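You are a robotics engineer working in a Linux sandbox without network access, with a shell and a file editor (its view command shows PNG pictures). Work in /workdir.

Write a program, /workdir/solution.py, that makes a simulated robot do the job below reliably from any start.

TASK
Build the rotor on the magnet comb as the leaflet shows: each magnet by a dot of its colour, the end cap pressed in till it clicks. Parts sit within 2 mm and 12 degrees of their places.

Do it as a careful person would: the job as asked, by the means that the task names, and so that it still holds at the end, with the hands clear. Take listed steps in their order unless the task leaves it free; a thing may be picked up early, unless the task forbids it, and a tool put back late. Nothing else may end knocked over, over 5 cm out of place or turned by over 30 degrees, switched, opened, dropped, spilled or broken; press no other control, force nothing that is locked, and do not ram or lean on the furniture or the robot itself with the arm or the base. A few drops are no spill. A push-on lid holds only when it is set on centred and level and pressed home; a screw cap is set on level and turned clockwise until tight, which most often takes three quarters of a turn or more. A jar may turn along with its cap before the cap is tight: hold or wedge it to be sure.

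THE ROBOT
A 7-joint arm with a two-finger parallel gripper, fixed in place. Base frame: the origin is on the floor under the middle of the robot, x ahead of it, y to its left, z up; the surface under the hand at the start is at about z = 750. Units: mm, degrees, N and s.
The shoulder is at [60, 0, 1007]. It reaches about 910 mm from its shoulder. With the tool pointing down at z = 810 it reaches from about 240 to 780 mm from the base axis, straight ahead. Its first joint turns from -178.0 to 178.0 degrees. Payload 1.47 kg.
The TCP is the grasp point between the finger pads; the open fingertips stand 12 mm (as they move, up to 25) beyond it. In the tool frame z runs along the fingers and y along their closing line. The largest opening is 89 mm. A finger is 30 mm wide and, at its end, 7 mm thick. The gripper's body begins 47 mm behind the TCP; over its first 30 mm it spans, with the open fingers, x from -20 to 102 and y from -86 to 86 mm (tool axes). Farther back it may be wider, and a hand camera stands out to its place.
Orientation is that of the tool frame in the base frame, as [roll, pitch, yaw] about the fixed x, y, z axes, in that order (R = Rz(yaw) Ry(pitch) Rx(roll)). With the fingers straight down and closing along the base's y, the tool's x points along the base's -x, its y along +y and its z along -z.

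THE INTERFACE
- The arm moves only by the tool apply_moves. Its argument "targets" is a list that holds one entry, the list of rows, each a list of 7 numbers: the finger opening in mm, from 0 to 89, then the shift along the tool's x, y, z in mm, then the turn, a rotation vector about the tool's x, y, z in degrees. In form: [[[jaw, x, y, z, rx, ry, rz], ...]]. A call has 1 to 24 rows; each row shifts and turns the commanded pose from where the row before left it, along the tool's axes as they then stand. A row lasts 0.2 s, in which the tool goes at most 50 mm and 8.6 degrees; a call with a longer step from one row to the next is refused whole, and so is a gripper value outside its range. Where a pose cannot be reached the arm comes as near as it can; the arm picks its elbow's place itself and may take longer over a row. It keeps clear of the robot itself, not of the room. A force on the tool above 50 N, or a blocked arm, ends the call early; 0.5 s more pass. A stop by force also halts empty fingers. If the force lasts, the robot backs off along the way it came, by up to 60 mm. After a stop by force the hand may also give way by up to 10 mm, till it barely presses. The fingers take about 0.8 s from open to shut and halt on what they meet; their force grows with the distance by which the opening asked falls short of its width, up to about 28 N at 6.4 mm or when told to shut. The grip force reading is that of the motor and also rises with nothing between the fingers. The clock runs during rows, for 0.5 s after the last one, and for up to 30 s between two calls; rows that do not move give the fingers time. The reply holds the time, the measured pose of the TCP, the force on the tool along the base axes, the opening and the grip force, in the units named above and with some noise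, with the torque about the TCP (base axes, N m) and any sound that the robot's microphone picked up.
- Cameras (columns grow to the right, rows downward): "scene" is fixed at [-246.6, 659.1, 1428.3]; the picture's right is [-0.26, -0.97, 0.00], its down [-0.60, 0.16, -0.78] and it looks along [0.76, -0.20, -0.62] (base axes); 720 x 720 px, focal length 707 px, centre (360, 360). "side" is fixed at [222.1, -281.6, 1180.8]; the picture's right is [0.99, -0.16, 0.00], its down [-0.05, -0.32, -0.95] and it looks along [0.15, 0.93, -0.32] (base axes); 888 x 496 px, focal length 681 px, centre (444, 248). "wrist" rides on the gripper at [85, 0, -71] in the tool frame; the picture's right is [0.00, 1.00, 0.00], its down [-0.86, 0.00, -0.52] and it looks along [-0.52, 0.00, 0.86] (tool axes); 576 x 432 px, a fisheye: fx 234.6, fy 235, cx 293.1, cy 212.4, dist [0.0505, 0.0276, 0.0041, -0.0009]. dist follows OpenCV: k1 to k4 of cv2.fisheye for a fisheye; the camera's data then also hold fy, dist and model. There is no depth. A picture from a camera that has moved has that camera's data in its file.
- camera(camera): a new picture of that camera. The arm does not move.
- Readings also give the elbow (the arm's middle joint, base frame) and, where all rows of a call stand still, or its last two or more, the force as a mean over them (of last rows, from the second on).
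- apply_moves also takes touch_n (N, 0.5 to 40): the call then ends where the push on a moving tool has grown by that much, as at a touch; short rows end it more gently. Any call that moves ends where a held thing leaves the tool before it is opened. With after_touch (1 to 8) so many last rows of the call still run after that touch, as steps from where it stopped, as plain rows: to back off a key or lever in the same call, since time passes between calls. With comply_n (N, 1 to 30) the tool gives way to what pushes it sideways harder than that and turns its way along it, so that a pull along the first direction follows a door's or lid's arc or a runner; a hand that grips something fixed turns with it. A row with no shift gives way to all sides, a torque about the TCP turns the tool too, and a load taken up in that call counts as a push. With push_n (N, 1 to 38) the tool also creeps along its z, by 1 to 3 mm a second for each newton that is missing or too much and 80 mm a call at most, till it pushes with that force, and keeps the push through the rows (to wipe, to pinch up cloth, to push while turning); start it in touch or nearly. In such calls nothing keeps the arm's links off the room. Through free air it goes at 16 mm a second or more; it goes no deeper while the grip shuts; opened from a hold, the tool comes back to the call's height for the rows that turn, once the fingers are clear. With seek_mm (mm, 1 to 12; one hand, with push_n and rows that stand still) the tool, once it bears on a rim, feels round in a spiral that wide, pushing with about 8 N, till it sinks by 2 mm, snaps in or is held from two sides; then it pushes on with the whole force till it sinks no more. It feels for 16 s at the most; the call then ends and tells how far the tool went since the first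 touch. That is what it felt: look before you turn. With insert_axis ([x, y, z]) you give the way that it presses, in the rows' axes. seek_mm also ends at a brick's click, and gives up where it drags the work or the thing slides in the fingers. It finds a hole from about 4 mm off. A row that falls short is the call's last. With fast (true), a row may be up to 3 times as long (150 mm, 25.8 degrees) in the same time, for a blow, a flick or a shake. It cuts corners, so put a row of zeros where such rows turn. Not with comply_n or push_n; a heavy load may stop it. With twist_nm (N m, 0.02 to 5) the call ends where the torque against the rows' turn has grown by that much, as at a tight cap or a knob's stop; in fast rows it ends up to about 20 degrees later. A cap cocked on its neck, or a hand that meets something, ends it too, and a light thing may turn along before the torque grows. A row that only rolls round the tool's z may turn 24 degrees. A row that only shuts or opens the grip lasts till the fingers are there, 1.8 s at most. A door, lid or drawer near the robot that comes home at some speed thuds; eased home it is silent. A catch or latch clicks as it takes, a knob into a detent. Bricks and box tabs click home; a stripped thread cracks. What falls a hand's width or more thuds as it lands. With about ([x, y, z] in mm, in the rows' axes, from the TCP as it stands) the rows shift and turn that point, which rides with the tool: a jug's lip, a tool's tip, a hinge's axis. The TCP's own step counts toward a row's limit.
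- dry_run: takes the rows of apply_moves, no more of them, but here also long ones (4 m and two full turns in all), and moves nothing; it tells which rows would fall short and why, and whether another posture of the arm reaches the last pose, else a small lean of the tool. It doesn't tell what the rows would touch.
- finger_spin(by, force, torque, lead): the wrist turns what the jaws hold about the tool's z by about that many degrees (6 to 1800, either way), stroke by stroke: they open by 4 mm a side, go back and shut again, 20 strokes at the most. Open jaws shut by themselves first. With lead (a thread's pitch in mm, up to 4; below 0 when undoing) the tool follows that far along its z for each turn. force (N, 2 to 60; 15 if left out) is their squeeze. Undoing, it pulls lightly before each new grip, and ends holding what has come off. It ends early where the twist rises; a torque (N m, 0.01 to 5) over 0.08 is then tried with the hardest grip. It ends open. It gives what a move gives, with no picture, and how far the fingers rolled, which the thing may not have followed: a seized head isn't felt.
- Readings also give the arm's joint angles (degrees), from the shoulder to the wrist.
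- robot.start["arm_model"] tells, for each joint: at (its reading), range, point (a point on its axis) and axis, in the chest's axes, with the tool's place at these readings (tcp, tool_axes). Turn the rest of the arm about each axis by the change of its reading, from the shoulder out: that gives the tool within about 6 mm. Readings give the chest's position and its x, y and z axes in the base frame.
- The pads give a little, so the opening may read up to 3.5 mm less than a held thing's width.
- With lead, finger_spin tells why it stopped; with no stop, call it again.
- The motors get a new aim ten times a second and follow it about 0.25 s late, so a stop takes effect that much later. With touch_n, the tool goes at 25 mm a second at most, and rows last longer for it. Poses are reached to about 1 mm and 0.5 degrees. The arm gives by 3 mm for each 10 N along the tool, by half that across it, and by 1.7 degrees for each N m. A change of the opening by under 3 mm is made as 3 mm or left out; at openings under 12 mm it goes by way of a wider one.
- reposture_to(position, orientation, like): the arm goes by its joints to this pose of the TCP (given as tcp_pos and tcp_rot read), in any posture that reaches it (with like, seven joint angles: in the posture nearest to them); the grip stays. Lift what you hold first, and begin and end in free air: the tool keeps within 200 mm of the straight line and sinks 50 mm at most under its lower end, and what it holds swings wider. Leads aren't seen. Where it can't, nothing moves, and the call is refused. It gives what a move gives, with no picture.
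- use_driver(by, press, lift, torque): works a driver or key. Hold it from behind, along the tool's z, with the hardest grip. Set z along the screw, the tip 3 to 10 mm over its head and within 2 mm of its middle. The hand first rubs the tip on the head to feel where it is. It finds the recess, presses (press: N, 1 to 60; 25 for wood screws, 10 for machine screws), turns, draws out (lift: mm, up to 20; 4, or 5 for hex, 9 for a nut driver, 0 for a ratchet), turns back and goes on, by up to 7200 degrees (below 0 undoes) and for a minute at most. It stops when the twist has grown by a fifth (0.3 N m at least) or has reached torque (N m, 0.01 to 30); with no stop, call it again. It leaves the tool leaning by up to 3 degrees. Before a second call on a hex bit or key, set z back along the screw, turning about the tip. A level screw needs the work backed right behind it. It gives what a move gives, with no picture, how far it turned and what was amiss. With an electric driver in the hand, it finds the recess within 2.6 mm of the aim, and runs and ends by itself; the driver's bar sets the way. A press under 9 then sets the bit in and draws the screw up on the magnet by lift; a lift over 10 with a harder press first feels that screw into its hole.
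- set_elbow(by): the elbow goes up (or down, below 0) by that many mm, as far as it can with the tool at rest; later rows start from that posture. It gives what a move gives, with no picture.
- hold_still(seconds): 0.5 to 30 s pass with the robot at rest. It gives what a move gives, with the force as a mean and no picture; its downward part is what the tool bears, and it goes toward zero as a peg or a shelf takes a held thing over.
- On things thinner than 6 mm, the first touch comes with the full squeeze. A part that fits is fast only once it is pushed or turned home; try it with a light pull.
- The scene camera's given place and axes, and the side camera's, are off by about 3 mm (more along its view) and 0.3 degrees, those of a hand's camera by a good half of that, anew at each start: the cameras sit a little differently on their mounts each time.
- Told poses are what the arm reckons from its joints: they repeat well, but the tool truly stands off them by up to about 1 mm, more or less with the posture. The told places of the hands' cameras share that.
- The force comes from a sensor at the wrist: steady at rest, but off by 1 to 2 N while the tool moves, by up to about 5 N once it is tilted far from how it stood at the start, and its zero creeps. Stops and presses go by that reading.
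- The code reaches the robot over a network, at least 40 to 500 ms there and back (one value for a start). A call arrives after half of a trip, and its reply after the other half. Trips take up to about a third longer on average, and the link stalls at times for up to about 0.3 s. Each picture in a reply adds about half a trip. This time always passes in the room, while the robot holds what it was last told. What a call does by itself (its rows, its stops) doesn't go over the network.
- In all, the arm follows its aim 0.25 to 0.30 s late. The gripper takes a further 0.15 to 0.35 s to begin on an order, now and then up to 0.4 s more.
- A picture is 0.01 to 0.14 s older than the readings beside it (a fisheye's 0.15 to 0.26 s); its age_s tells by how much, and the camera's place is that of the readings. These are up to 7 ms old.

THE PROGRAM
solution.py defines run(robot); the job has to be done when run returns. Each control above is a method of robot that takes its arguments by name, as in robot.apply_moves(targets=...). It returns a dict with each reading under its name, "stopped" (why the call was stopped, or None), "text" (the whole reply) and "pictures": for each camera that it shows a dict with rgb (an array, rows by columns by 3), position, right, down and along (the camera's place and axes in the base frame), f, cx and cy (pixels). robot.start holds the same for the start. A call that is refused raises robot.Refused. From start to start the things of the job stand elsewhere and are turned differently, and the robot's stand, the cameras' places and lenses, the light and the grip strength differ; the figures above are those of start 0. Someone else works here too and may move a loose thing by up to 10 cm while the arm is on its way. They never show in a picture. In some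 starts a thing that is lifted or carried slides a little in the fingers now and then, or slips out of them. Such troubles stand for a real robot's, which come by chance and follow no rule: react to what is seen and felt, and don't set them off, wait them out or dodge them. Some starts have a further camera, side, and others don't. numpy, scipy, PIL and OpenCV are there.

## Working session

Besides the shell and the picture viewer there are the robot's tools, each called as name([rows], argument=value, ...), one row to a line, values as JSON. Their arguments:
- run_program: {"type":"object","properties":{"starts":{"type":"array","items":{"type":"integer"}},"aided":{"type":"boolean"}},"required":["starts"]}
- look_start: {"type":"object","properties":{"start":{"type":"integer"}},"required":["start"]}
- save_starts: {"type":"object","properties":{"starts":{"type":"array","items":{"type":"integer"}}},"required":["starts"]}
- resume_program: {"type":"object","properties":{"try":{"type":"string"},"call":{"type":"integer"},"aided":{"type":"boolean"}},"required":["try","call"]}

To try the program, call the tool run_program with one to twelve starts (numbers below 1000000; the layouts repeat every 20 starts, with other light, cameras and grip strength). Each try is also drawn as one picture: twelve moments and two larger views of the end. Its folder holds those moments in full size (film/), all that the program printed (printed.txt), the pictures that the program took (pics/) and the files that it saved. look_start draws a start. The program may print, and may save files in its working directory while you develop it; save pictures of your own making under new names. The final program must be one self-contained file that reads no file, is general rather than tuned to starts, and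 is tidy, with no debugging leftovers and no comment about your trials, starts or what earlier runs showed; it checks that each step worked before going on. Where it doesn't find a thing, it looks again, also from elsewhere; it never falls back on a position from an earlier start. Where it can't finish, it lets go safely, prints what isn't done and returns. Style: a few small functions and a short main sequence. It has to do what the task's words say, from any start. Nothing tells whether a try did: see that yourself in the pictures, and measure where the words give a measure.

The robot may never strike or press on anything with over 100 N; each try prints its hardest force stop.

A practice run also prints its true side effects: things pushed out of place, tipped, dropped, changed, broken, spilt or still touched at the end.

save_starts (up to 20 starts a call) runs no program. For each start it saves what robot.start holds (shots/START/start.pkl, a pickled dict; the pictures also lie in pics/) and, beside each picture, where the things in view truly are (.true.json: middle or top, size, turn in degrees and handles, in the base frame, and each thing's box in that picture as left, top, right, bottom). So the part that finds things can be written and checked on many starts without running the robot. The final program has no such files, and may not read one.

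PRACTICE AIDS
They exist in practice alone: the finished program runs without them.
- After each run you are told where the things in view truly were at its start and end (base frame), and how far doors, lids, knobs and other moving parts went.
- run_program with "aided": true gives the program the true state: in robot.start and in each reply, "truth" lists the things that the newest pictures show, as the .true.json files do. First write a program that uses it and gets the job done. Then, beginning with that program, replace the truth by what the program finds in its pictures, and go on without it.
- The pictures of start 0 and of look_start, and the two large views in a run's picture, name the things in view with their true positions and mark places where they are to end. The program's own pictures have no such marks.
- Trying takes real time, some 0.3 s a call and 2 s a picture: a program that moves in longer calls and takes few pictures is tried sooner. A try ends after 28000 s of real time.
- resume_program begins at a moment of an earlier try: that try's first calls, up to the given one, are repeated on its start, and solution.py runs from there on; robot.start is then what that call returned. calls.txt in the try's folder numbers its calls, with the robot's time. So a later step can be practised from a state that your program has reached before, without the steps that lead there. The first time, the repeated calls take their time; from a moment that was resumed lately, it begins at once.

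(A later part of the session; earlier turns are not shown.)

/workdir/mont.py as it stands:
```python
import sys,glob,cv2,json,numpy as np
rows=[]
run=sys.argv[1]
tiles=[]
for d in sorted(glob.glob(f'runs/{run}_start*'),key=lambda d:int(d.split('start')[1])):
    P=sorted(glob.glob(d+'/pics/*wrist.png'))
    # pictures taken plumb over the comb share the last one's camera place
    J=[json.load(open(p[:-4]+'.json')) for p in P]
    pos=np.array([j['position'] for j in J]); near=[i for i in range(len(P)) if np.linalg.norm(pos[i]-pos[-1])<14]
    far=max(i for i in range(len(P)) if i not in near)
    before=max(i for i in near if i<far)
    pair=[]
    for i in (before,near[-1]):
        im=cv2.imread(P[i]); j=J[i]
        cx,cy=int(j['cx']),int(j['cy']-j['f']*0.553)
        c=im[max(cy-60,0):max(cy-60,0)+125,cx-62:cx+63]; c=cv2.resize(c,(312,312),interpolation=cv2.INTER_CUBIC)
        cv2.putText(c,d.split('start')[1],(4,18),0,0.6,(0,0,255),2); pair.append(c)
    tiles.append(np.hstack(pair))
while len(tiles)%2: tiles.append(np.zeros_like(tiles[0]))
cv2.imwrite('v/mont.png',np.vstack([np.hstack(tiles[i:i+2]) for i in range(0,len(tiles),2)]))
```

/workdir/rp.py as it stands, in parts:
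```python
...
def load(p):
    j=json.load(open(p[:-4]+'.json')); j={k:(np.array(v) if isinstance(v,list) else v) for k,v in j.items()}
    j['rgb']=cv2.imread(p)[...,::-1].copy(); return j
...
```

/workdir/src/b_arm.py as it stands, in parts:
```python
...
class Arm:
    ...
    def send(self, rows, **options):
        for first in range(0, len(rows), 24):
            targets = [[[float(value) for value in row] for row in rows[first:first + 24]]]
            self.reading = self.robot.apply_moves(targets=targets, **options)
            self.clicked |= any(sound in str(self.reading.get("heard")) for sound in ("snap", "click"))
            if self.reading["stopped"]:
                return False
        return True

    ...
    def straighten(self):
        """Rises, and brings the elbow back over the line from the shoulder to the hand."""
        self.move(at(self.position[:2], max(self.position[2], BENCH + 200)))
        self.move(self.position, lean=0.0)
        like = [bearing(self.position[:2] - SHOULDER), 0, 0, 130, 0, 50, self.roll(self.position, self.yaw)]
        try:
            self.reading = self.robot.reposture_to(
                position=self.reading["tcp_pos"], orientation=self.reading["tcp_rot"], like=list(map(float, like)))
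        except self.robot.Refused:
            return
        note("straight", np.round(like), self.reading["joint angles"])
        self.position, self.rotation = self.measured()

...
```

run_program(starts=[9001,9023,9045,9067,9089,9111,9133,9155,9177,9198], aided=false)

```text
start 9001: the program ran to its end; ended at 578 s after 294 calls; force stops 0; side effects: none; picture: runs/045_start9001/film.png
truly, at the start (base frame, mm): steel rotor ring middle [385.0, 539.0, 769.0], turned -108.0 degrees; red magnet blank middle [266.0, 481.0, 772.0], turned -45.0 degrees; red magnet blank middle [285.0, 461.0, 772.0], turned -45.0 degrees; red magnet blank middle [305.0, 441.0, 772.0], turned -45.0 degrees; red magnet blank middle [325.0, 422.0, 772.0], turned -45.0 degrees; red magnet blank middle [307.0, 502.0, 772.0], turned -45.0 degrees; red magnet blank middle [326.0, 482.0, 772.0], turned -45.0 degrees; red magnet blank middle [346.0, 463.0, 772.0], turned -45.0 degrees; blue magnet blank middle [506.0, 241.0, 772.0], turned -45.0 degrees; blue magnet blank middle [526.0, 221.0, 772.0], turned -45.0 degrees; blue magnet blank middle [546.0, 201.0, 772.0], turned -45.0 degrees; blue magnet blank middle [566.0, 181.0, 772.0], turned -45.0 degrees; blue magnet blank middle [547.0, 262.0, 772.0], turned -45.0 degrees; blue magnet blank middle [567.0, 242.0, 772.0], turned -45.0 degrees; blue magnet blank middle [587.0, 222.0, 772.0], turned -45.0 degrees; spoked end cap middle [712.0, 274.0, 761.0], turned 65.0 degrees
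truly, at the end (base frame, mm): steel rotor ring middle [495.0, 410.0, 793.0], turned -122.0 degrees; red magnet blank middle [517.0, 418.0, 790.0], turned -71.0 degrees; red magnet blank middle [503.0, 433.0, 790.0], turned -23.0 degrees; red magnet blank middle [482.0, 431.0, 790.0], turned 31.0 degrees; red magnet blank middle [471.0, 413.0, 790.0], turned -96.0 degrees; red magnet blank middle [478.0, 393.0, 790.0], turned -45.0 degrees; red magnet blank middle [497.0, 386.0, 790.0], turned 7.0 degrees; red magnet blank middle [515.0, 398.0, 790.0], turned 58.0 degrees; blue magnet blank middle [512.0, 427.0, 790.0], turned -43.0 degrees; blue magnet blank middle [492.0, 434.0, 790.0], turned 5.0 degrees; blue magnet blank middle [475.0, 423.0, 790.0], turned 56.0 degrees; blue magnet blank middle [472.0, 403.0, 790.0], turned -71.0 degrees; blue magnet blank middle [487.0, 388.0, 790.0], turned -19.0 degrees; blue magnet blank middle [508.0, 390.0, 790.0], turned -151.0 degrees; blue magnet blank middle [519.0, 407.0, 790.0], turned -97.0 degrees; spoked end cap middle [495.0, 410.0, 818.0], turned -105.0 degrees
The rotor is built.

start 9023: the program ran to its end; ended at 543 s after 317 calls; force stops 0; side effects: none; picture: runs/045_start9023/film.png
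truly, at the start (base frame, mm): steel rotor ring middle [493.0, 342.0, 769.0], turned 25.0 degrees; red magnet blank middle [124.0, 481.0, 772.0], turned -45.0 degrees; red magnet blank middle [144.0, 461.0, 772.0], turned -45.0 degrees; red magnet blank middle [164.0, 441.0, 772.0], turned -45.0 degrees; red magnet blank middle [184.0, 422.0, 772.0], turned -45.0 degrees; red magnet blank middle [165.0, 502.0, 772.0], turned -45.0 degrees; red magnet blank middle [185.0, 482.0, 772.0], turned -45.0 degrees; red magnet blank middle [205.0, 463.0, 772.0], turned -45.0 degrees; blue magnet blank middle [365.0, 241.0, 772.0], turned -45.0 degrees; blue magnet blank middle [385.0, 221.0, 772.0], turned -45.0 degrees; blue magnet blank middle [404.0, 201.0, 772.0], turned -45.0 degrees; blue magnet blank middle [424.0, 181.0, 772.0], turned -45.0 degrees; blue magnet blank middle [406.0, 262.0, 772.0], turned -45.0 degrees; blue magnet blank middle [426.0, 242.0, 772.0], turned -45.0 degrees; blue magnet blank middle [445.0, 222.0, 772.0], turned -45.0 degrees; spoked end cap middle [280.0, 305.0, 761.0], turned -162.0 degrees
truly, at the end (base frame, mm): steel rotor ring middle [353.0, 410.0, 793.0], turned -171.0 degrees; red magnet blank middle [376.0, 418.0, 790.0], turned -71.0 degrees; red magnet blank middle [362.0, 433.0, 790.0], turned -21.0 degrees; red magnet blank middle [341.0, 431.0, 790.0], turned 32.0 degrees; red magnet blank middle [329.0, 413.0, 790.0], turned 84.0 degrees; red magnet blank middle [336.0, 393.0, 790.0], turned -44.0 degrees; red magnet blank middle [356.0, 387.0, 790.0], turned 9.0 degrees; red magnet blank middle [374.0, 397.0, 790.0], turned 58.0 degrees; blue magnet blank middle [370.0, 428.0, 790.0], turned -45.0 degrees; blue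 magnet blank middle [351.0, 434.0, 790.0], turned 5.0 degrees; blue magnet blank middle [333.0, 423.0, 790.0], turned 55.0 degrees; blue magnet blank middle [331.0, 402.0, 790.0], turned -71.0 degrees; blue magnet blank middle [345.0, 388.0, 790.0], turned -21.0 degrees; blue magnet blank middle [366.0, 390.0, 790.0], turned 32.0 degrees; blue magnet blank middle [378.0, 408.0, 790.0], turned 84.0 degrees; spoked end cap middle [353.0, 410.0, 818.0], turned -105.0 degrees
The rotor is built.

start 9045: the program ran to its end; ended at 503 s after 292 calls; force stops 0; side effects: none; picture: runs/045_start9045/film.png
truly, at the start (base frame, mm): steel rotor ring middle [315.0, 332.0, 769.0], turned -6.0 degrees; red magnet blank middle [195.0, 481.0, 772.0], turned -45.0 degrees; red magnet blank middle [215.0, 461.0, 772.0], turned -45.0 degrees; red magnet blank middle [235.0, 441.0, 772.0], turned -45.0 degrees; red magnet blank middle [254.0, 422.0, 772.0], turned -45.0 degrees; red magnet blank middle [236.0, 502.0, 772.0], turned -45.0 degrees; red magnet blank middle [256.0, 482.0, 772.0], turned -45.0 degrees; red magnet blank middle [276.0, 463.0, 772.0], turned -45.0 degrees; blue magnet blank middle [435.0, 241.0, 772.0], turned -45.0 degrees; blue magnet blank middle [455.0, 221.0, 772.0], turned -45.0 degrees; blue magnet blank middle [475.0, 201.0, 772.0], turned -45.0 degrees; blue magnet blank middle [495.0, 181.0, 772.0], turned -45.0 degrees; blue magnet blank middle [476.0, 262.0, 772.0], turned -45.0 degrees; blue magnet blank middle [496.0, 242.0, 772.0], turned -45.0 degrees; blue magnet blank middle [516.0, 222.0, 772.0], turned -45.0 degrees; spoked end cap middle [550.0, 330.0, 761.0], turned 21.0 degrees
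truly, at the end (base frame, mm): steel rotor ring middle [424.0, 410.0, 793.0], turned -12.0 degrees; red magnet blank middle [446.0, 418.0, 790.0], turned -70.0 degrees; red magnet blank middle [432.0, 433.0, 790.0], turned -20.0 degrees; red magnet blank middle [412.0, 431.0, 790.0], turned 32.0 degrees; red magnet blank middle [400.0, 413.0, 790.0], turned -96.0 degrees; red magnet blank middle [407.0, 394.0, 790.0], turned -45.0 degrees; red magnet blank middle [427.0, 386.0, 790.0], turned 6.0 degrees; red magnet blank middle [445.0, 397.0, 790.0], turned 58.0 degrees; blue magnet blank middle [441.0, 428.0, 790.0], turned -42.0 degrees; blue magnet blank middle [421.0, 434.0, 790.0], turned 7.0 degrees; blue magnet blank middle [404.0, 423.0, 790.0], turned 62.0 degrees; blue magnet blank middle [401.0, 403.0, 790.0], turned -71.0 degrees; blue magnet blank middle [416.0, 388.0, 790.0], turned -17.0 degrees; blue magnet blank middle [437.0, 390.0, 790.0], turned -146.0 degrees; blue magnet blank middle [448.0, 408.0, 790.0], turned -96.0 degrees; spoked end cap middle [424.0, 410.0, 818.0], turned 75.0 degrees
The rotor is built.

start 9067: the program ran to its end; ended at 487 s after 292 calls; force stops 0; side effects: none; picture: runs/045_start9067/film.png
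truly, at the start (base frame, mm): steel rotor ring middle [370.0, 505.0, 769.0], turned 128.0 degrees; red magnet blank middle [230.0, 446.0, 772.0], turned -45.0 degrees; red magnet blank middle [250.0, 426.0, 772.0], turned -45.0 degrees; red magnet blank middle [270.0, 406.0, 772.0], turned -45.0 degrees; red magnet blank middle [290.0, 386.0, 772.0], turned -45.0 degrees; red magnet blank middle [271.0, 467.0, 772.0], turned -45.0 degrees; red magnet blank middle [291.0, 447.0, 772.0], turned -45.0 degrees; red magnet blank middle [311.0, 427.0, 772.0], turned -45.0 degrees; blue magnet blank middle [471.0, 205.0, 772.0], turned -45.0 degrees; blue magnet blank middle [491.0, 185.0, 772.0], turned -45.0 degrees; blue magnet blank middle [510.0, 166.0, 772.0], turned -45.0 degrees; blue magnet blank middle [530.0, 146.0, 772.0], turned -45.0 degrees; blue magnet blank middle [512.0, 226.0, 772.0], turned -45.0 degrees; blue magnet blank middle [532.0, 207.0, 772.0], turned -45.0 degrees; blue magnet blank middle [551.0, 187.0, 772.0], turned -45.0 degrees; spoked end cap middle [323.0, 277.0, 761.0], turned 77.0 degrees
truly, at the end (base frame, mm): steel rotor ring middle [459.0, 375.0, 793.0], turned 83.0 degrees; red magnet blank middle [482.0, 383.0, 790.0], turned -70.0 degrees; red magnet blank middle [467.0, 398.0, 790.0], turned -18.0 degrees; red magnet blank middle [447.0, 396.0, 790.0], turned 32.0 degrees; red magnet blank middle [436.0, 377.0, 790.0], turned -96.0 degrees; red magnet blank middle [442.0, 358.0, 790.0], turned -45.0 degrees; red magnet blank middle [463.0, 351.0, 790.0], turned 7.0 degrees; red magnet blank middle [480.0, 362.0, 790.0], turned 58.0 degrees; blue magnet blank middle [477.0, 392.0, 790.0], turned -46.0 degrees; blue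 magnet blank middle [456.0, 399.0, 790.0], turned 7.0 degrees; blue magnet blank middle [439.0, 388.0, 790.0], turned 58.0 degrees; blue magnet blank middle [437.0, 367.0, 790.0], turned -71.0 degrees; blue magnet blank middle [451.0, 352.0, 790.0], turned -20.0 degrees; blue magnet blank middle [472.0, 355.0, 790.0], turned -146.0 degrees; blue magnet blank middle [484.0, 373.0, 790.0], turned -96.0 degrees; spoked end cap middle [459.0, 375.0, 818.0], turned 75.0 degrees
The rotor is built.

start 9089: the program ran to its end; ended at 543 s after 293 calls; force stops 0; side effects: none; picture: runs/045_start9089/film.png
truly, at the start (base frame, mm): steel rotor ring middle [403.0, 243.0, 769.0], turned -71.0 degrees; red magnet blank middle [266.0, 410.0, 772.0], turned -45.0 degrees; red magnet blank middle [286.0, 390.0, 772.0], turned -45.0 degrees; red magnet blank middle [305.0, 371.0, 772.0], turned -45.0 degrees; red magnet blank middle [325.0, 351.0, 772.0], turned -45.0 degrees; red magnet blank middle [307.0, 431.0, 772.0], turned -45.0 degrees; red magnet blank middle [327.0, 412.0, 772.0], turned -45.0 degrees; red magnet blank middle [346.0, 392.0, 772.0], turned -45.0 degrees; blue magnet blank middle [506.0, 170.0, 772.0], turned -45.0 degrees; blue magnet blank middle [526.0, 150.0, 772.0], turned -45.0 degrees; blue magnet blank middle [546.0, 130.0, 772.0], turned -45.0 degrees; blue magnet blank middle [566.0, 111.0, 772.0], turned -45.0 degrees; blue magnet blank middle [547.0, 191.0, 772.0], turned -45.0 degrees; blue magnet blank middle [567.0, 171.0, 772.0], turned -45.0 degrees; blue magnet blank middle [587.0, 152.0, 772.0], turned -45.0 degrees; spoked end cap middle [624.0, 244.0, 761.0], turned 117.0 degrees
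truly, at the end (base frame, mm): steel rotor ring middle [495.0, 339.0, 793.0], turned -67.0 degrees; red magnet blank middle [518.0, 348.0, 790.0], turned -73.0 degrees; red magnet blank middle [502.0, 363.0, 790.0], turned -19.0 degrees; red magnet blank middle [482.0, 360.0, 790.0], turned 34.0 degrees; red magnet blank middle [471.0, 343.0, 790.0], turned -95.0 degrees; red magnet blank middle [478.0, 323.0, 790.0], turned -45.0 degrees; red magnet blank middle [498.0, 316.0, 790.0], turned 5.0 degrees; red magnet blank middle [516.0, 327.0, 790.0], turned 61.0 degrees; blue magnet blank middle [512.0, 356.0, 790.0], turned -45.0 degrees; blue magnet blank middle [492.0, 364.0, 790.0], turned 4.0 degrees; blue magnet blank middle [475.0, 352.0, 790.0], turned 56.0 degrees; blue magnet blank middle [472.0, 332.0, 790.0], turned -71.0 degrees; blue magnet blank middle [487.0, 317.0, 790.0], turned -20.0 degrees; blue magnet blank middle [507.0, 319.0, 790.0], turned -148.0 degrees; blue magnet blank middle [519.0, 337.0, 790.0], turned -95.0 degrees; spoked end cap middle [495.0, 339.0, 818.0], turned 135.0 degrees
The rotor is built.

start 9111: the program ran to its end; ended at 744 s after 427 calls; force stops 0; side effects: none; picture: runs/045_start9111/film.png
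truly, at the start (base frame, mm): steel rotor ring middle [558.0, 484.0, 769.0], turned -161.0 degrees; red magnet blank middle [372.0, 446.0, 772.0], turned -45.0 degrees; red magnet blank middle [392.0, 426.0, 772.0], turned -45.0 degrees; red magnet blank middle [411.0, 406.0, 772.0], turned -45.0 degrees; red magnet blank middle [431.0, 386.0, 772.0], turned -45.0 degrees; red magnet blank middle [413.0, 467.0, 772.0], turned -45.0 degrees; red magnet blank middle [433.0, 447.0, 772.0], turned -45.0 degrees; red magnet blank middle [452.0, 427.0, 772.0], turned -45.0 degrees; blue magnet blank middle [612.0, 205.0, 772.0], turned -45.0 degrees; blue magnet blank middle [632.0, 186.0, 772.0], turned -45.0 degrees; blue magnet blank middle [652.0, 166.0, 772.0], turned -45.0 degrees; blue magnet blank middle [672.0, 146.0, 772.0], turned -45.0 degrees; blue magnet blank middle [653.0, 227.0, 772.0], turned -45.0 degrees; blue magnet blank middle [673.0, 207.0, 772.0], turned -45.0 degrees; blue magnet blank middle [693.0, 187.0, 772.0], turned -45.0 degrees; spoked end cap middle [712.0, 303.0, 761.0], turned -180.0 degrees
truly, at the end (base frame, mm): steel rotor ring middle [601.0, 375.0, 793.0], turned 151.0 degrees; red magnet blank middle [624.0, 383.0, 790.0], turned -72.0 degrees; red magnet blank middle [609.0, 398.0, 790.0], turned -20.0 degrees; red magnet blank middle [588.0, 395.0, 790.0], turned 32.0 degrees; red magnet blank middle [622.0, 362.0, 790.0], turned -123.0 degrees; red magnet blank middle [577.0, 378.0, 790.0], turned -98.0 degrees; red magnet blank middle [584.0, 358.0, 790.0], turned -47.0 degrees; red magnet blank middle [604.0, 351.0, 790.0], turned 6.0 degrees; blue magnet blank middle [618.0, 392.0, 790.0], turned -46.0 degrees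; blue magnet blank middle [598.0, 399.0, 790.0], turned 6.0 degrees; blue magnet blank middle [581.0, 388.0, 790.0], turned 59.0 degrees; blue magnet blank middle [578.0, 367.0, 790.0], turned -68.0 degrees; blue magnet blank middle [593.0, 352.0, 790.0], turned -19.0 degrees; blue magnet blank middle [614.0, 355.0, 790.0], turned 32.0 degrees; blue magnet blank middle [625.0, 372.0, 790.0], turned -98.0 degrees; spoked end cap middle [601.0, 375.0, 818.0], turned -166.0 degrees
The rotor is built.

start 9133: the program ran to its end; ended at 513 s after 291 calls; force stops 0; side effects: none; picture: runs/045_start9133/film.png
truly, at the start (base frame, mm): steel rotor ring middle [348.0, -160.0, 769.0], turned -163.0 degrees; red magnet blank middle [378.0, 52.0, 772.0], turned -90.0 degrees; red magnet blank middle [378.0, 24.0, 772.0], turned -90.0 degrees; red magnet blank middle [378.0, -4.0, 772.0], turned -90.0 degrees; red magnet blank middle [378.0, -32.0, 772.0], turned -90.0 degrees; red magnet blank middle [422.0, 38.0, 772.0], turned -90.0 degrees; red magnet blank middle [422.0, 10.0, 772.0], turned -90.0 degrees; red magnet blank middle [422.0, -18.0, 772.0], turned -90.0 degrees; blue magnet blank middle [378.0, -288.0, 772.0], turned -90.0 degrees; blue magnet blank middle [378.0, -316.0, 772.0], turned -90.0 degrees; blue magnet blank middle [378.0, -344.0, 772.0], turned -90.0 degrees; blue magnet blank middle [378.0, -372.0, 772.0], turned -90.0 degrees; blue magnet blank middle [422.0, -302.0, 772.0], turned -90.0 degrees; blue magnet blank middle [422.0, -330.0, 772.0], turned -90.0 degrees; blue magnet blank middle [422.0, -358.0, 772.0], turned -90.0 degrees; spoked end cap middle [524.0, -382.0, 761.0], turned -24.0 degrees
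truly, at the end (base frame, mm): steel rotor ring middle [490.0, -160.0, 793.0], turned -133.0 degrees; red magnet blank middle [511.0, -171.0, 790.0], turned -116.0 degrees; red magnet blank middle [512.0, -150.0, 790.0], turned -64.0 degrees; red magnet blank middle [495.0, -136.0, 790.0], turned -12.0 degrees; red magnet blank middle [475.0, -141.0, 790.0], turned -141.0 degrees; red magnet blank middle [466.0, -160.0, 790.0], turned -86.0 degrees; red magnet blank middle [475.0, -179.0, 790.0], turned -38.0 degrees; red magnet blank middle [495.0, -184.0, 790.0], turned -166.0 degrees; blue magnet blank middle [514.0, -160.0, 790.0], turned -90.0 degrees; blue magnet blank middle [505.0, -141.0, 790.0], turned -39.0 degrees; blue magnet blank middle [484.0, -137.0, 790.0], turned -168.0 degrees; blue magnet blank middle [468.0, -150.0, 790.0], turned -118.0 degrees; blue magnet blank middle [468.0, -170.0, 790.0], turned -62.0 degrees; blue magnet blank middle [484.0, -183.0, 790.0], turned -14.0 degrees; blue magnet blank middle [505.0, -179.0, 790.0], turned -141.0 degrees; spoked end cap middle [490.0, -160.0, 818.0], turned 30.0 degrees
The rotor is built.

start 9155: the program ran to its end; ended at 580 s after 292 calls; force stops 0; side effects: none; picture: runs/045_start9155/film.png
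truly, at the start (base frame, mm): steel rotor ring middle [371.0, 458.0, 769.0], turned 120.0 degrees; red magnet blank middle [195.0, 410.0, 772.0], turned -45.0 degrees; red magnet blank middle [215.0, 390.0, 772.0], turned -45.0 degrees; red magnet blank middle [235.0, 371.0, 772.0], turned -45.0 degrees; red magnet blank middle [254.0, 351.0, 772.0], turned -45.0 degrees; red magnet blank middle [236.0, 431.0, 772.0], turned -45.0 degrees; red magnet blank middle [256.0, 412.0, 772.0], turned -45.0 degrees; red magnet blank middle [276.0, 392.0, 772.0], turned -45.0 degrees; blue magnet blank middle [436.0, 170.0, 772.0], turned -45.0 degrees; blue magnet blank middle [455.0, 150.0, 772.0], turned -45.0 degrees; blue magnet blank middle [475.0, 130.0, 772.0], turned -45.0 degrees; blue magnet blank middle [495.0, 111.0, 772.0], turned -45.0 degrees; blue magnet blank middle [477.0, 191.0, 772.0], turned -45.0 degrees; blue magnet blank middle [496.0, 171.0, 772.0], turned -45.0 degrees; blue magnet blank middle [516.0, 152.0, 772.0], turned -45.0 degrees; spoked end cap middle [283.0, 248.0, 761.0], turned -160.0 degrees
truly, at the end (base frame, mm): steel rotor ring middle [424.0, 340.0, 793.0], turned -25.0 degrees; red magnet blank middle [447.0, 347.0, 790.0], turned -67.0 degrees; red magnet blank middle [432.0, 362.0, 790.0], turned -19.0 degrees; red magnet blank middle [411.0, 360.0, 790.0], turned 35.0 degrees; red magnet blank middle [400.0, 343.0, 790.0], turned -97.0 degrees; red magnet blank middle [407.0, 322.0, 790.0], turned -44.0 degrees; red magnet blank middle [427.0, 316.0, 790.0], turned 9.0 degrees; red magnet blank middle [445.0, 327.0, 790.0], turned 58.0 degrees; blue magnet blank middle [441.0, 357.0, 790.0], turned -43.0 degrees;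 blue magnet blank middle [422.0, 364.0, 790.0], turned 6.0 degrees; blue magnet blank middle [404.0, 353.0, 790.0], turned 58.0 degrees; blue magnet blank middle [401.0, 331.0, 790.0], turned -70.0 degrees; blue magnet blank middle [416.0, 317.0, 790.0], turned -19.0 degrees; blue magnet blank middle [437.0, 319.0, 790.0], turned -147.0 degrees; blue magnet blank middle [448.0, 337.0, 790.0], turned -96.0 degrees; spoked end cap middle [424.0, 340.0, 818.0], turned -165.0 degrees
The rotor is built.

start 9177: the program ran to its end; ended at 509 s after 295 calls; force stops 0; side effects: none; picture: runs/045_start9177/film.png
truly, at the start (base frame, mm): steel rotor ring middle [303.0, 613.0, 769.0], turned -132.0 degrees; red magnet blank middle [195.0, 552.0, 772.0], turned -45.0 degrees; red magnet blank middle [215.0, 532.0, 772.0], turned -45.0 degrees; red magnet blank middle [235.0, 512.0, 772.0], turned -45.0 degrees; red magnet blank middle [255.0, 492.0, 772.0], turned -45.0 degrees; red magnet blank middle [236.0, 573.0, 772.0], turned -45.0 degrees; red magnet blank middle [256.0, 553.0, 772.0], turned -45.0 degrees; red magnet blank middle [276.0, 533.0, 772.0], turned -45.0 degrees; blue magnet blank middle [436.0, 311.0, 772.0], turned -45.0 degrees; blue magnet blank middle [455.0, 291.0, 772.0], turned -45.0 degrees; blue magnet blank middle [475.0, 272.0, 772.0], turned -45.0 degrees; blue magnet blank middle [495.0, 252.0, 772.0], turned -45.0 degrees; blue magnet blank middle [477.0, 332.0, 772.0], turned -45.0 degrees; blue magnet blank middle [496.0, 313.0, 772.0], turned -45.0 degrees; blue magnet blank middle [516.0, 293.0, 772.0], turned -45.0 degrees; spoked end cap middle [345.0, 440.0, 761.0], turned -172.0 degrees
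truly, at the end (base frame, mm): steel rotor ring middle [424.0, 481.0, 793.0], turned -147.0 degrees; red magnet blank middle [447.0, 489.0, 790.0], turned -72.0 degrees; red magnet blank middle [432.0, 503.0, 790.0], turned -21.0 degrees; red magnet blank middle [411.0, 501.0, 790.0], turned 32.0 degrees; red magnet blank middle [400.0, 483.0, 790.0], turned -97.0 degrees; red magnet blank middle [407.0, 464.0, 790.0], turned -45.0 degrees; red magnet blank middle [427.0, 457.0, 790.0], turned 6.0 degrees; red magnet blank middle [445.0, 468.0, 790.0], turned 57.0 degrees; blue magnet blank middle [441.0, 498.0, 790.0], turned -48.0 degrees; blue magnet blank middle [421.0, 504.0, 790.0], turned 7.0 degrees; blue magnet blank middle [404.0, 494.0, 790.0], turned 59.0 degrees; blue magnet blank middle [401.0, 472.0, 790.0], turned -70.0 degrees; blue magnet blank middle [416.0, 458.0, 790.0], turned -17.0 degrees; blue magnet blank middle [437.0, 460.0, 790.0], turned -147.0 degrees; blue magnet blank middle [448.0, 478.0, 790.0], turned -98.0 degrees; spoked end cap middle [424.0, 481.0, 818.0], turned -165.0 degrees
The rotor is built.

start 9198: the program ran to its end; ended at 534 s after 301 calls; force stops 0; side effects: none; picture: runs/045_start9198/film.png
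truly, at the start (base frame, mm): steel rotor ring middle [305.0, 278.0, 769.0], turned -21.0 degrees; red magnet blank middle [378.0, 252.0, 772.0], turned -90.0 degrees; red magnet blank middle [378.0, 224.0, 772.0], turned -90.0 degrees; red magnet blank middle [378.0, 196.0, 772.0], turned -90.0 degrees; red magnet blank middle [378.0, 168.0, 772.0], turned -90.0 degrees; red magnet blank middle [422.0, 238.0, 772.0], turned -90.0 degrees; red magnet blank middle [422.0, 210.0, 772.0], turned -90.0 degrees; red magnet blank middle [422.0, 182.0, 772.0], turned -90.0 degrees; blue magnet blank middle [378.0, -88.0, 772.0], turned -90.0 degrees; blue magnet blank middle [378.0, -116.0, 772.0], turned -90.0 degrees; blue magnet blank middle [378.0, -144.0, 772.0], turned -90.0 degrees; blue magnet blank middle [378.0, -172.0, 772.0], turned -90.0 degrees; blue magnet blank middle [422.0, -102.0, 772.0], turned -90.0 degrees; blue magnet blank middle [422.0, -130.0, 772.0], turned -90.0 degrees; blue magnet blank middle [422.0, -158.0, 772.0], turned -90.0 degrees; spoked end cap middle [521.0, -108.0, 761.0], turned -77.0 degrees
truly, at the end (base frame, mm): steel rotor ring middle [490.0, 40.0, 793.0], turned 19.0 degrees; red magnet blank middle [512.0, 50.0, 790.0], turned -65.0 degrees; red magnet blank middle [496.0, 63.0, 790.0], turned -13.0 degrees; red magnet blank middle [475.0, 59.0, 790.0], turned -142.0 degrees; red magnet blank middle [466.0, 40.0, 790.0], turned -90.0 degrees; red magnet blank middle [475.0, 21.0, 790.0], turned -38.0 degrees; red magnet blank middle [495.0, 17.0, 790.0], turned 13.0 degrees; red magnet blank middle [512.0, 30.0, 790.0], turned -115.0 degrees; blue magnet blank middle [505.0, 59.0, 790.0], turned -38.0 degrees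; blue magnet blank middle [485.0, 64.0, 790.0], turned 12.0 degrees; blue magnet blank middle [468.0, 50.0, 790.0], turned -116.0 degrees; blue magnet blank middle [468.0, 30.0, 790.0], turned -65.0 degrees; blue magnet blank middle [484.0, 17.0, 790.0], turned 166.0 degrees; blue magnet blank middle [505.0, 21.0, 790.0], turned -142.0 degrees; blue magnet blank middle [514.0, 40.0, 790.0], turned -88.0 degrees; spoked end cap middle [490.0, 40.0, 818.0], turned -31.0 degrees
The rotor is built.
```

```bash
cd /workdir && python3 mont.py 045; for d in runs/045_start*; do echo -n "${d##*start}: "; awk '{print $4}' $d/calls.txt | grep -v hold_still | sed 's/apply_moves/m/;s/camera/C/;s/reposture_to/R/' | uniq -c | awk '{printf "%s%s ", ($1>1?$1:""), $2}'; echo; done; ls runs/045_start9023; cat runs/045_start9023/printed.txt
```

```text
9001: m C 6m C m C m C m C m C m C 2m C m C m C m C m C m C m C 3m C 9m C m C m C 85m C m C m C 85m C m C m C m C 3m C 10m C 14m C 2m 
9023: m C 6m C m C m C m C m C m C 2m C m C m C m C m C m C m C 3m C 9m C m C m C 68m C 2m C 25m C m C m C 44m C 2m C 49m C m C m C m C 3m C 9m C 10m C 2m 
9045: m C 6m C m C m C m C m C m C 2m C m C m C m C m C m C m C 3m C 9m C m C m C 85m C m C m C 85m C m C m C m C 3m C 9m C 13m C 2m 
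9067: m C 6m C m C m C m C m C m C 2m C m C m C m C m C m C m C 3m C 9m C m C m C 85m C m C m C 85m C m C m C m C 3m C 9m C 13m C 2m 
9089: m C 6m C m C m C m C m C m C 2m C m C m C m C m C m C m C 3m C 9m C m C m C 85m C m C m C 85m C m C m C m C 3m C 9m C 14m C 2m 
9111: m C 6m C m C m C m C m C m C 2m C m C m C m C m C m C m C 3m C 9m C m C m C 44m C m C 37m C m C m C m C m C m C 15m C m C m C 3m R 15m C m C m C 13m C m C m C 69m C 2m C 25m C m C m C m C 3m C 46m C 15m C 2m 
9133: 2m C 6m C m C m C m C m C m C 2m C m C m C m C m C m C m C 3m C 9m C m C m C 85m C m C m C 85m C m C m C m C 3m C 9m C 11m C 2m 
9155: m C 6m C m C m C m C m C m C 2m C m C m C m C m C m C m C 3m C 9m C m C m C 85m C m C m C 85m C m C m C m C 3m C 10m C 12m C 2m 
9177: m C 6m C m C m C m C m C m C 2m C m C m C m C m C m C m C 3m C 9m C m C m C 86m C m C m C 85m C m C m C m C 3m C 9m C 15m C 2m 
9198: 2m C 6m C m C m C m C m C m C 2m C m C m C m C m C m C m C 3m C 9m C m C m C 85m C m C m C 85m C m C m C m C 3m C 19m C 11m C 2m 
calls.txt
film
film.png
pics
printed.txt
solution.py
The rotor is built.
```

View /workdir/v/mont.png

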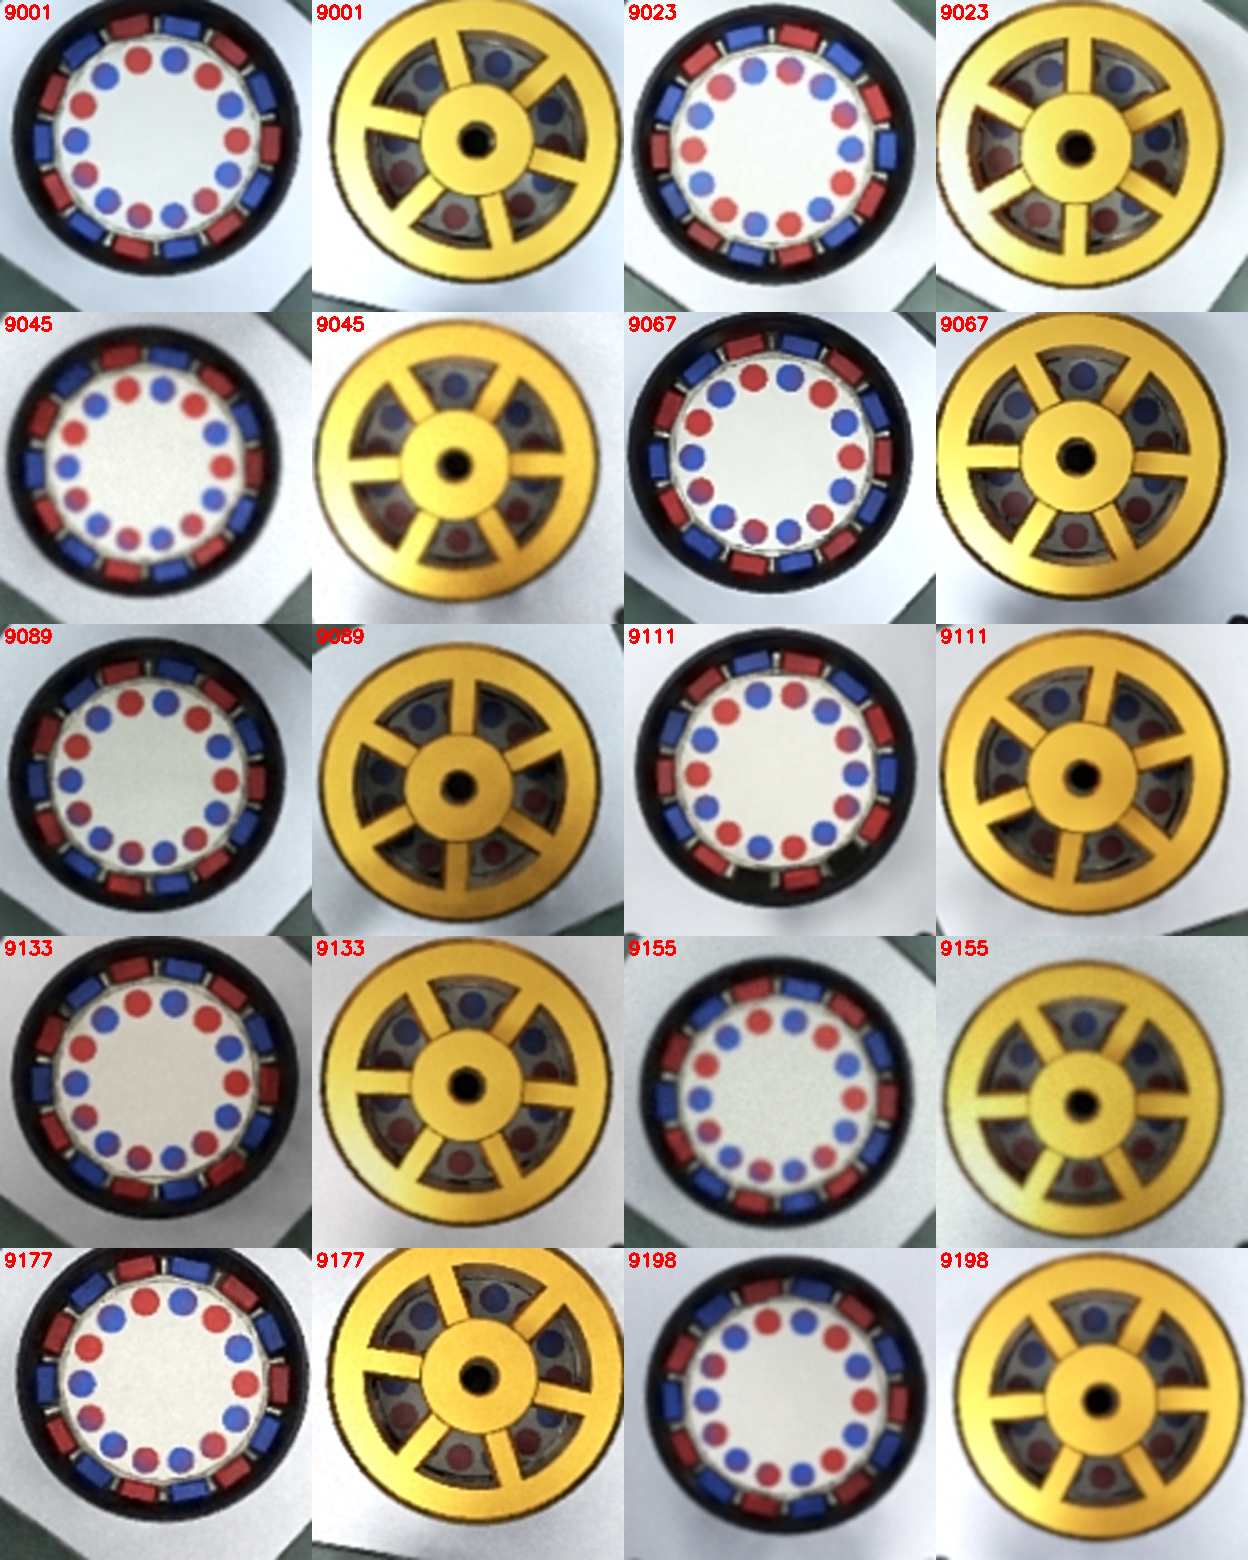

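```bash
cd /workdir && grep -n camera runs/045_start9111/calls.txt | tail -9; ls runs/045_start9111/pics | grep png | tail -9; cat hooks/capnote.py; cat hooks/learn.py | head -30; python3 - <<'E'
import glob,cv2,numpy as np
P=sorted(glob.glob('/workdir/runs/045_start9111/pics/*wrist.png'))[-7:-1]
T=[cv2.imread(p) for p in P]
cv2.imwrite('/workdir/v/t.png',np.vstack([np.hstack(T[:3]),np.hstack(T[3:])]))
E
```

```text
315:315 564.0 s camera
319:319 572.3 s camera
346:346 621.3 s camera
349:349 624.5 s camera
352:352 631.0 s camera
355:355 635.1 s camera
360:360 642.9 s camera
408:408 711.8 s camera
425:425 740.3 s camera
360_wrist.png
364_wrist.png
393_wrist.png
396_wrist.png
399_wrist.png
402_wrist.png
407_wrist.png
457_wrist.png
475_wrist.png
_take = take_part
def take_part(arm, station, name):
    r = _take(arm, station, name)
    if name == "cap": note("FOOT", r[0], arm.yaw, arm.lean, arm.reading["opening"])
    return r
_wd = Arm.work_down
def _work_down(arm, position, enough, force):
    if arm.holds(2 * HUB): arm.robot.camera(camera="wrist"); note("OVER", arm.yaw, arm.lean, arm.position - position)
    return _wd(arm, position, enough, force)
Arm.work_down = _work_down
def mount_magnets(arm, station, colour):
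    station.mounted.add(colour)
def mount_ring(arm, station): arm.set_jaw(89.0); raise Unfinished("only learning")
```

View /workdir/v/t.png

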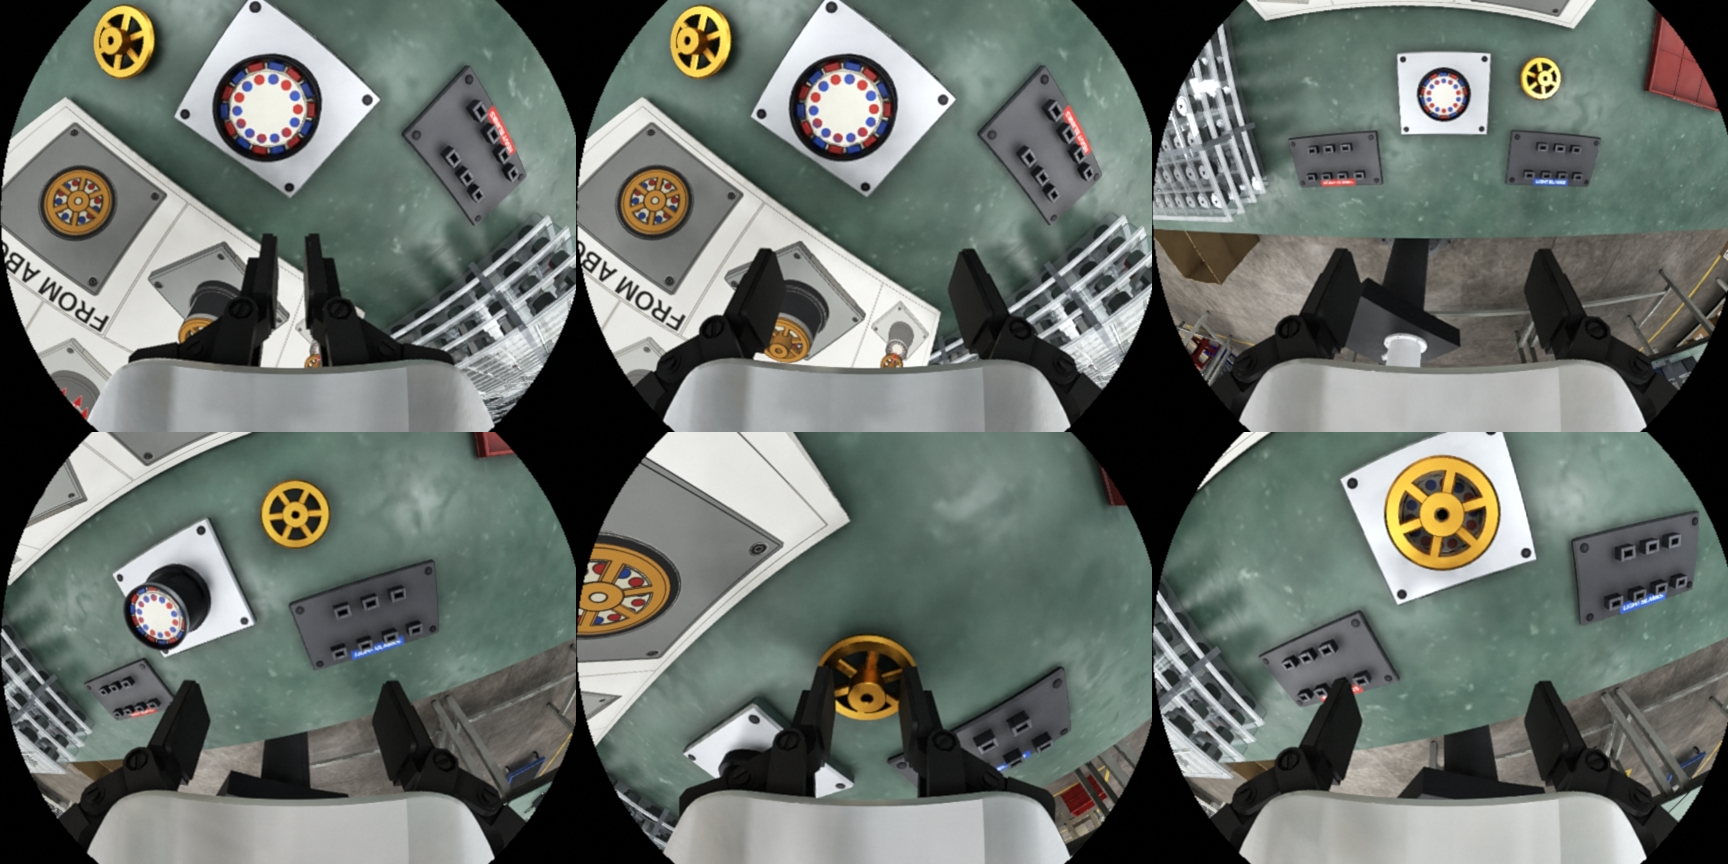

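```bash
cd /workdir && cat > cw.py <<'E'
import sys,pickle,numpy as np
np.set_printoptions(suppress=True,precision=1,linewidth=200)
for d in sys.argv[1:]:
    L=pickle.load(open(d+'/log.pkl','rb')); print(d)
    for i,(n,k,q) in enumerate(L):
        if n=='apply_moves' and 'put_cap_on' in q['by'] and (('feel' in q['by'] and 'work_down' in q['by']) or 'carry_to_comb' in q['by'] or 'grip' in q['by']):
            st=q['station']; p=np.array(q['tcp_pos'])
            print(i,q['by'][3:5],p[:2]-st['centre'],round(p[2]-st['bench'],1),q['tcp_rot'],np.array(q.get('mean force',q['wrist_force'])),q['opening'],(q['stopped'] or '')[:30])
E
python3 cw.py runs/044_start8000 runs/044_start8154
```

```text
runs/044_start8000
264 ['take_part', 'grip'] [ 167.9 -114.7] 37.8 [-179.9, 0.1, -10.1] [0.3 0.3 0.5] 20.1 
267 ['carry_to_comb', 'go'] [-1.1 -0.2] 117.8 [179.9, 0.1, 53.4] [ 0.   0.5 -0.3] 20.1 
269 ['work_down', 'feel'] [-0.3 -0.5] 97.7 [179.9, 0.1, 53.3] [ 0.3 -0.2 -0.2] 19.5 stopped in row 11: the force o
272 ['work_down', 'feel'] [0.8 0.2] 98.3 [179.9, 0.1, 53.3] [-0.2 -0.3  0.1] 19.5 stopped in row 4: the force on
275 ['work_down', 'feel'] [ 0.1 -0.2] 97.8 [179.9, 0.1, 53.8] [-0.4 -0.6  0.6] 19.5 stopped in row 5: the force on
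278 ['work_down', 'feel'] [-0.3  0. ] 97.6 [179.9, -0.1, 53.3] [-0.3 -0.6  0.6] 19.5 stopped in row 5: the force on
281 ['work_down', 'feel'] [-0.7 -0.9] 96.8 [-179.7, 0.1, 53.3] [ 0.  -1.3 -0.3] 19.5 stopped in row 5: the force on
284 ['work_down', 'feel'] [-0.6 -0.9] 96.7 [179.6, 0.1, 53.3] [-0.3 -0.4  0.7] 19.5 stopped in row 4: the force on
runs/044_start8154
290 ['take_part', 'grip'] [ 157.6 -144.4] 37.9 [-180.0, 0.1, 20.0] [-0.3 -0.3  0.6] 20.1 
293 ['carry_to_comb', 'go'] [ 0.1 -0.1] 118.3 [-179.8, 0.0, 47.4] [-0.6  0.   0.2] 20.1 
295 ['work_down', 'feel'] [ 0.8 -0.2] 95.9 [-179.9, -0.1, 47.3] [-2.1 -1.2  4.8] 20.1 
```

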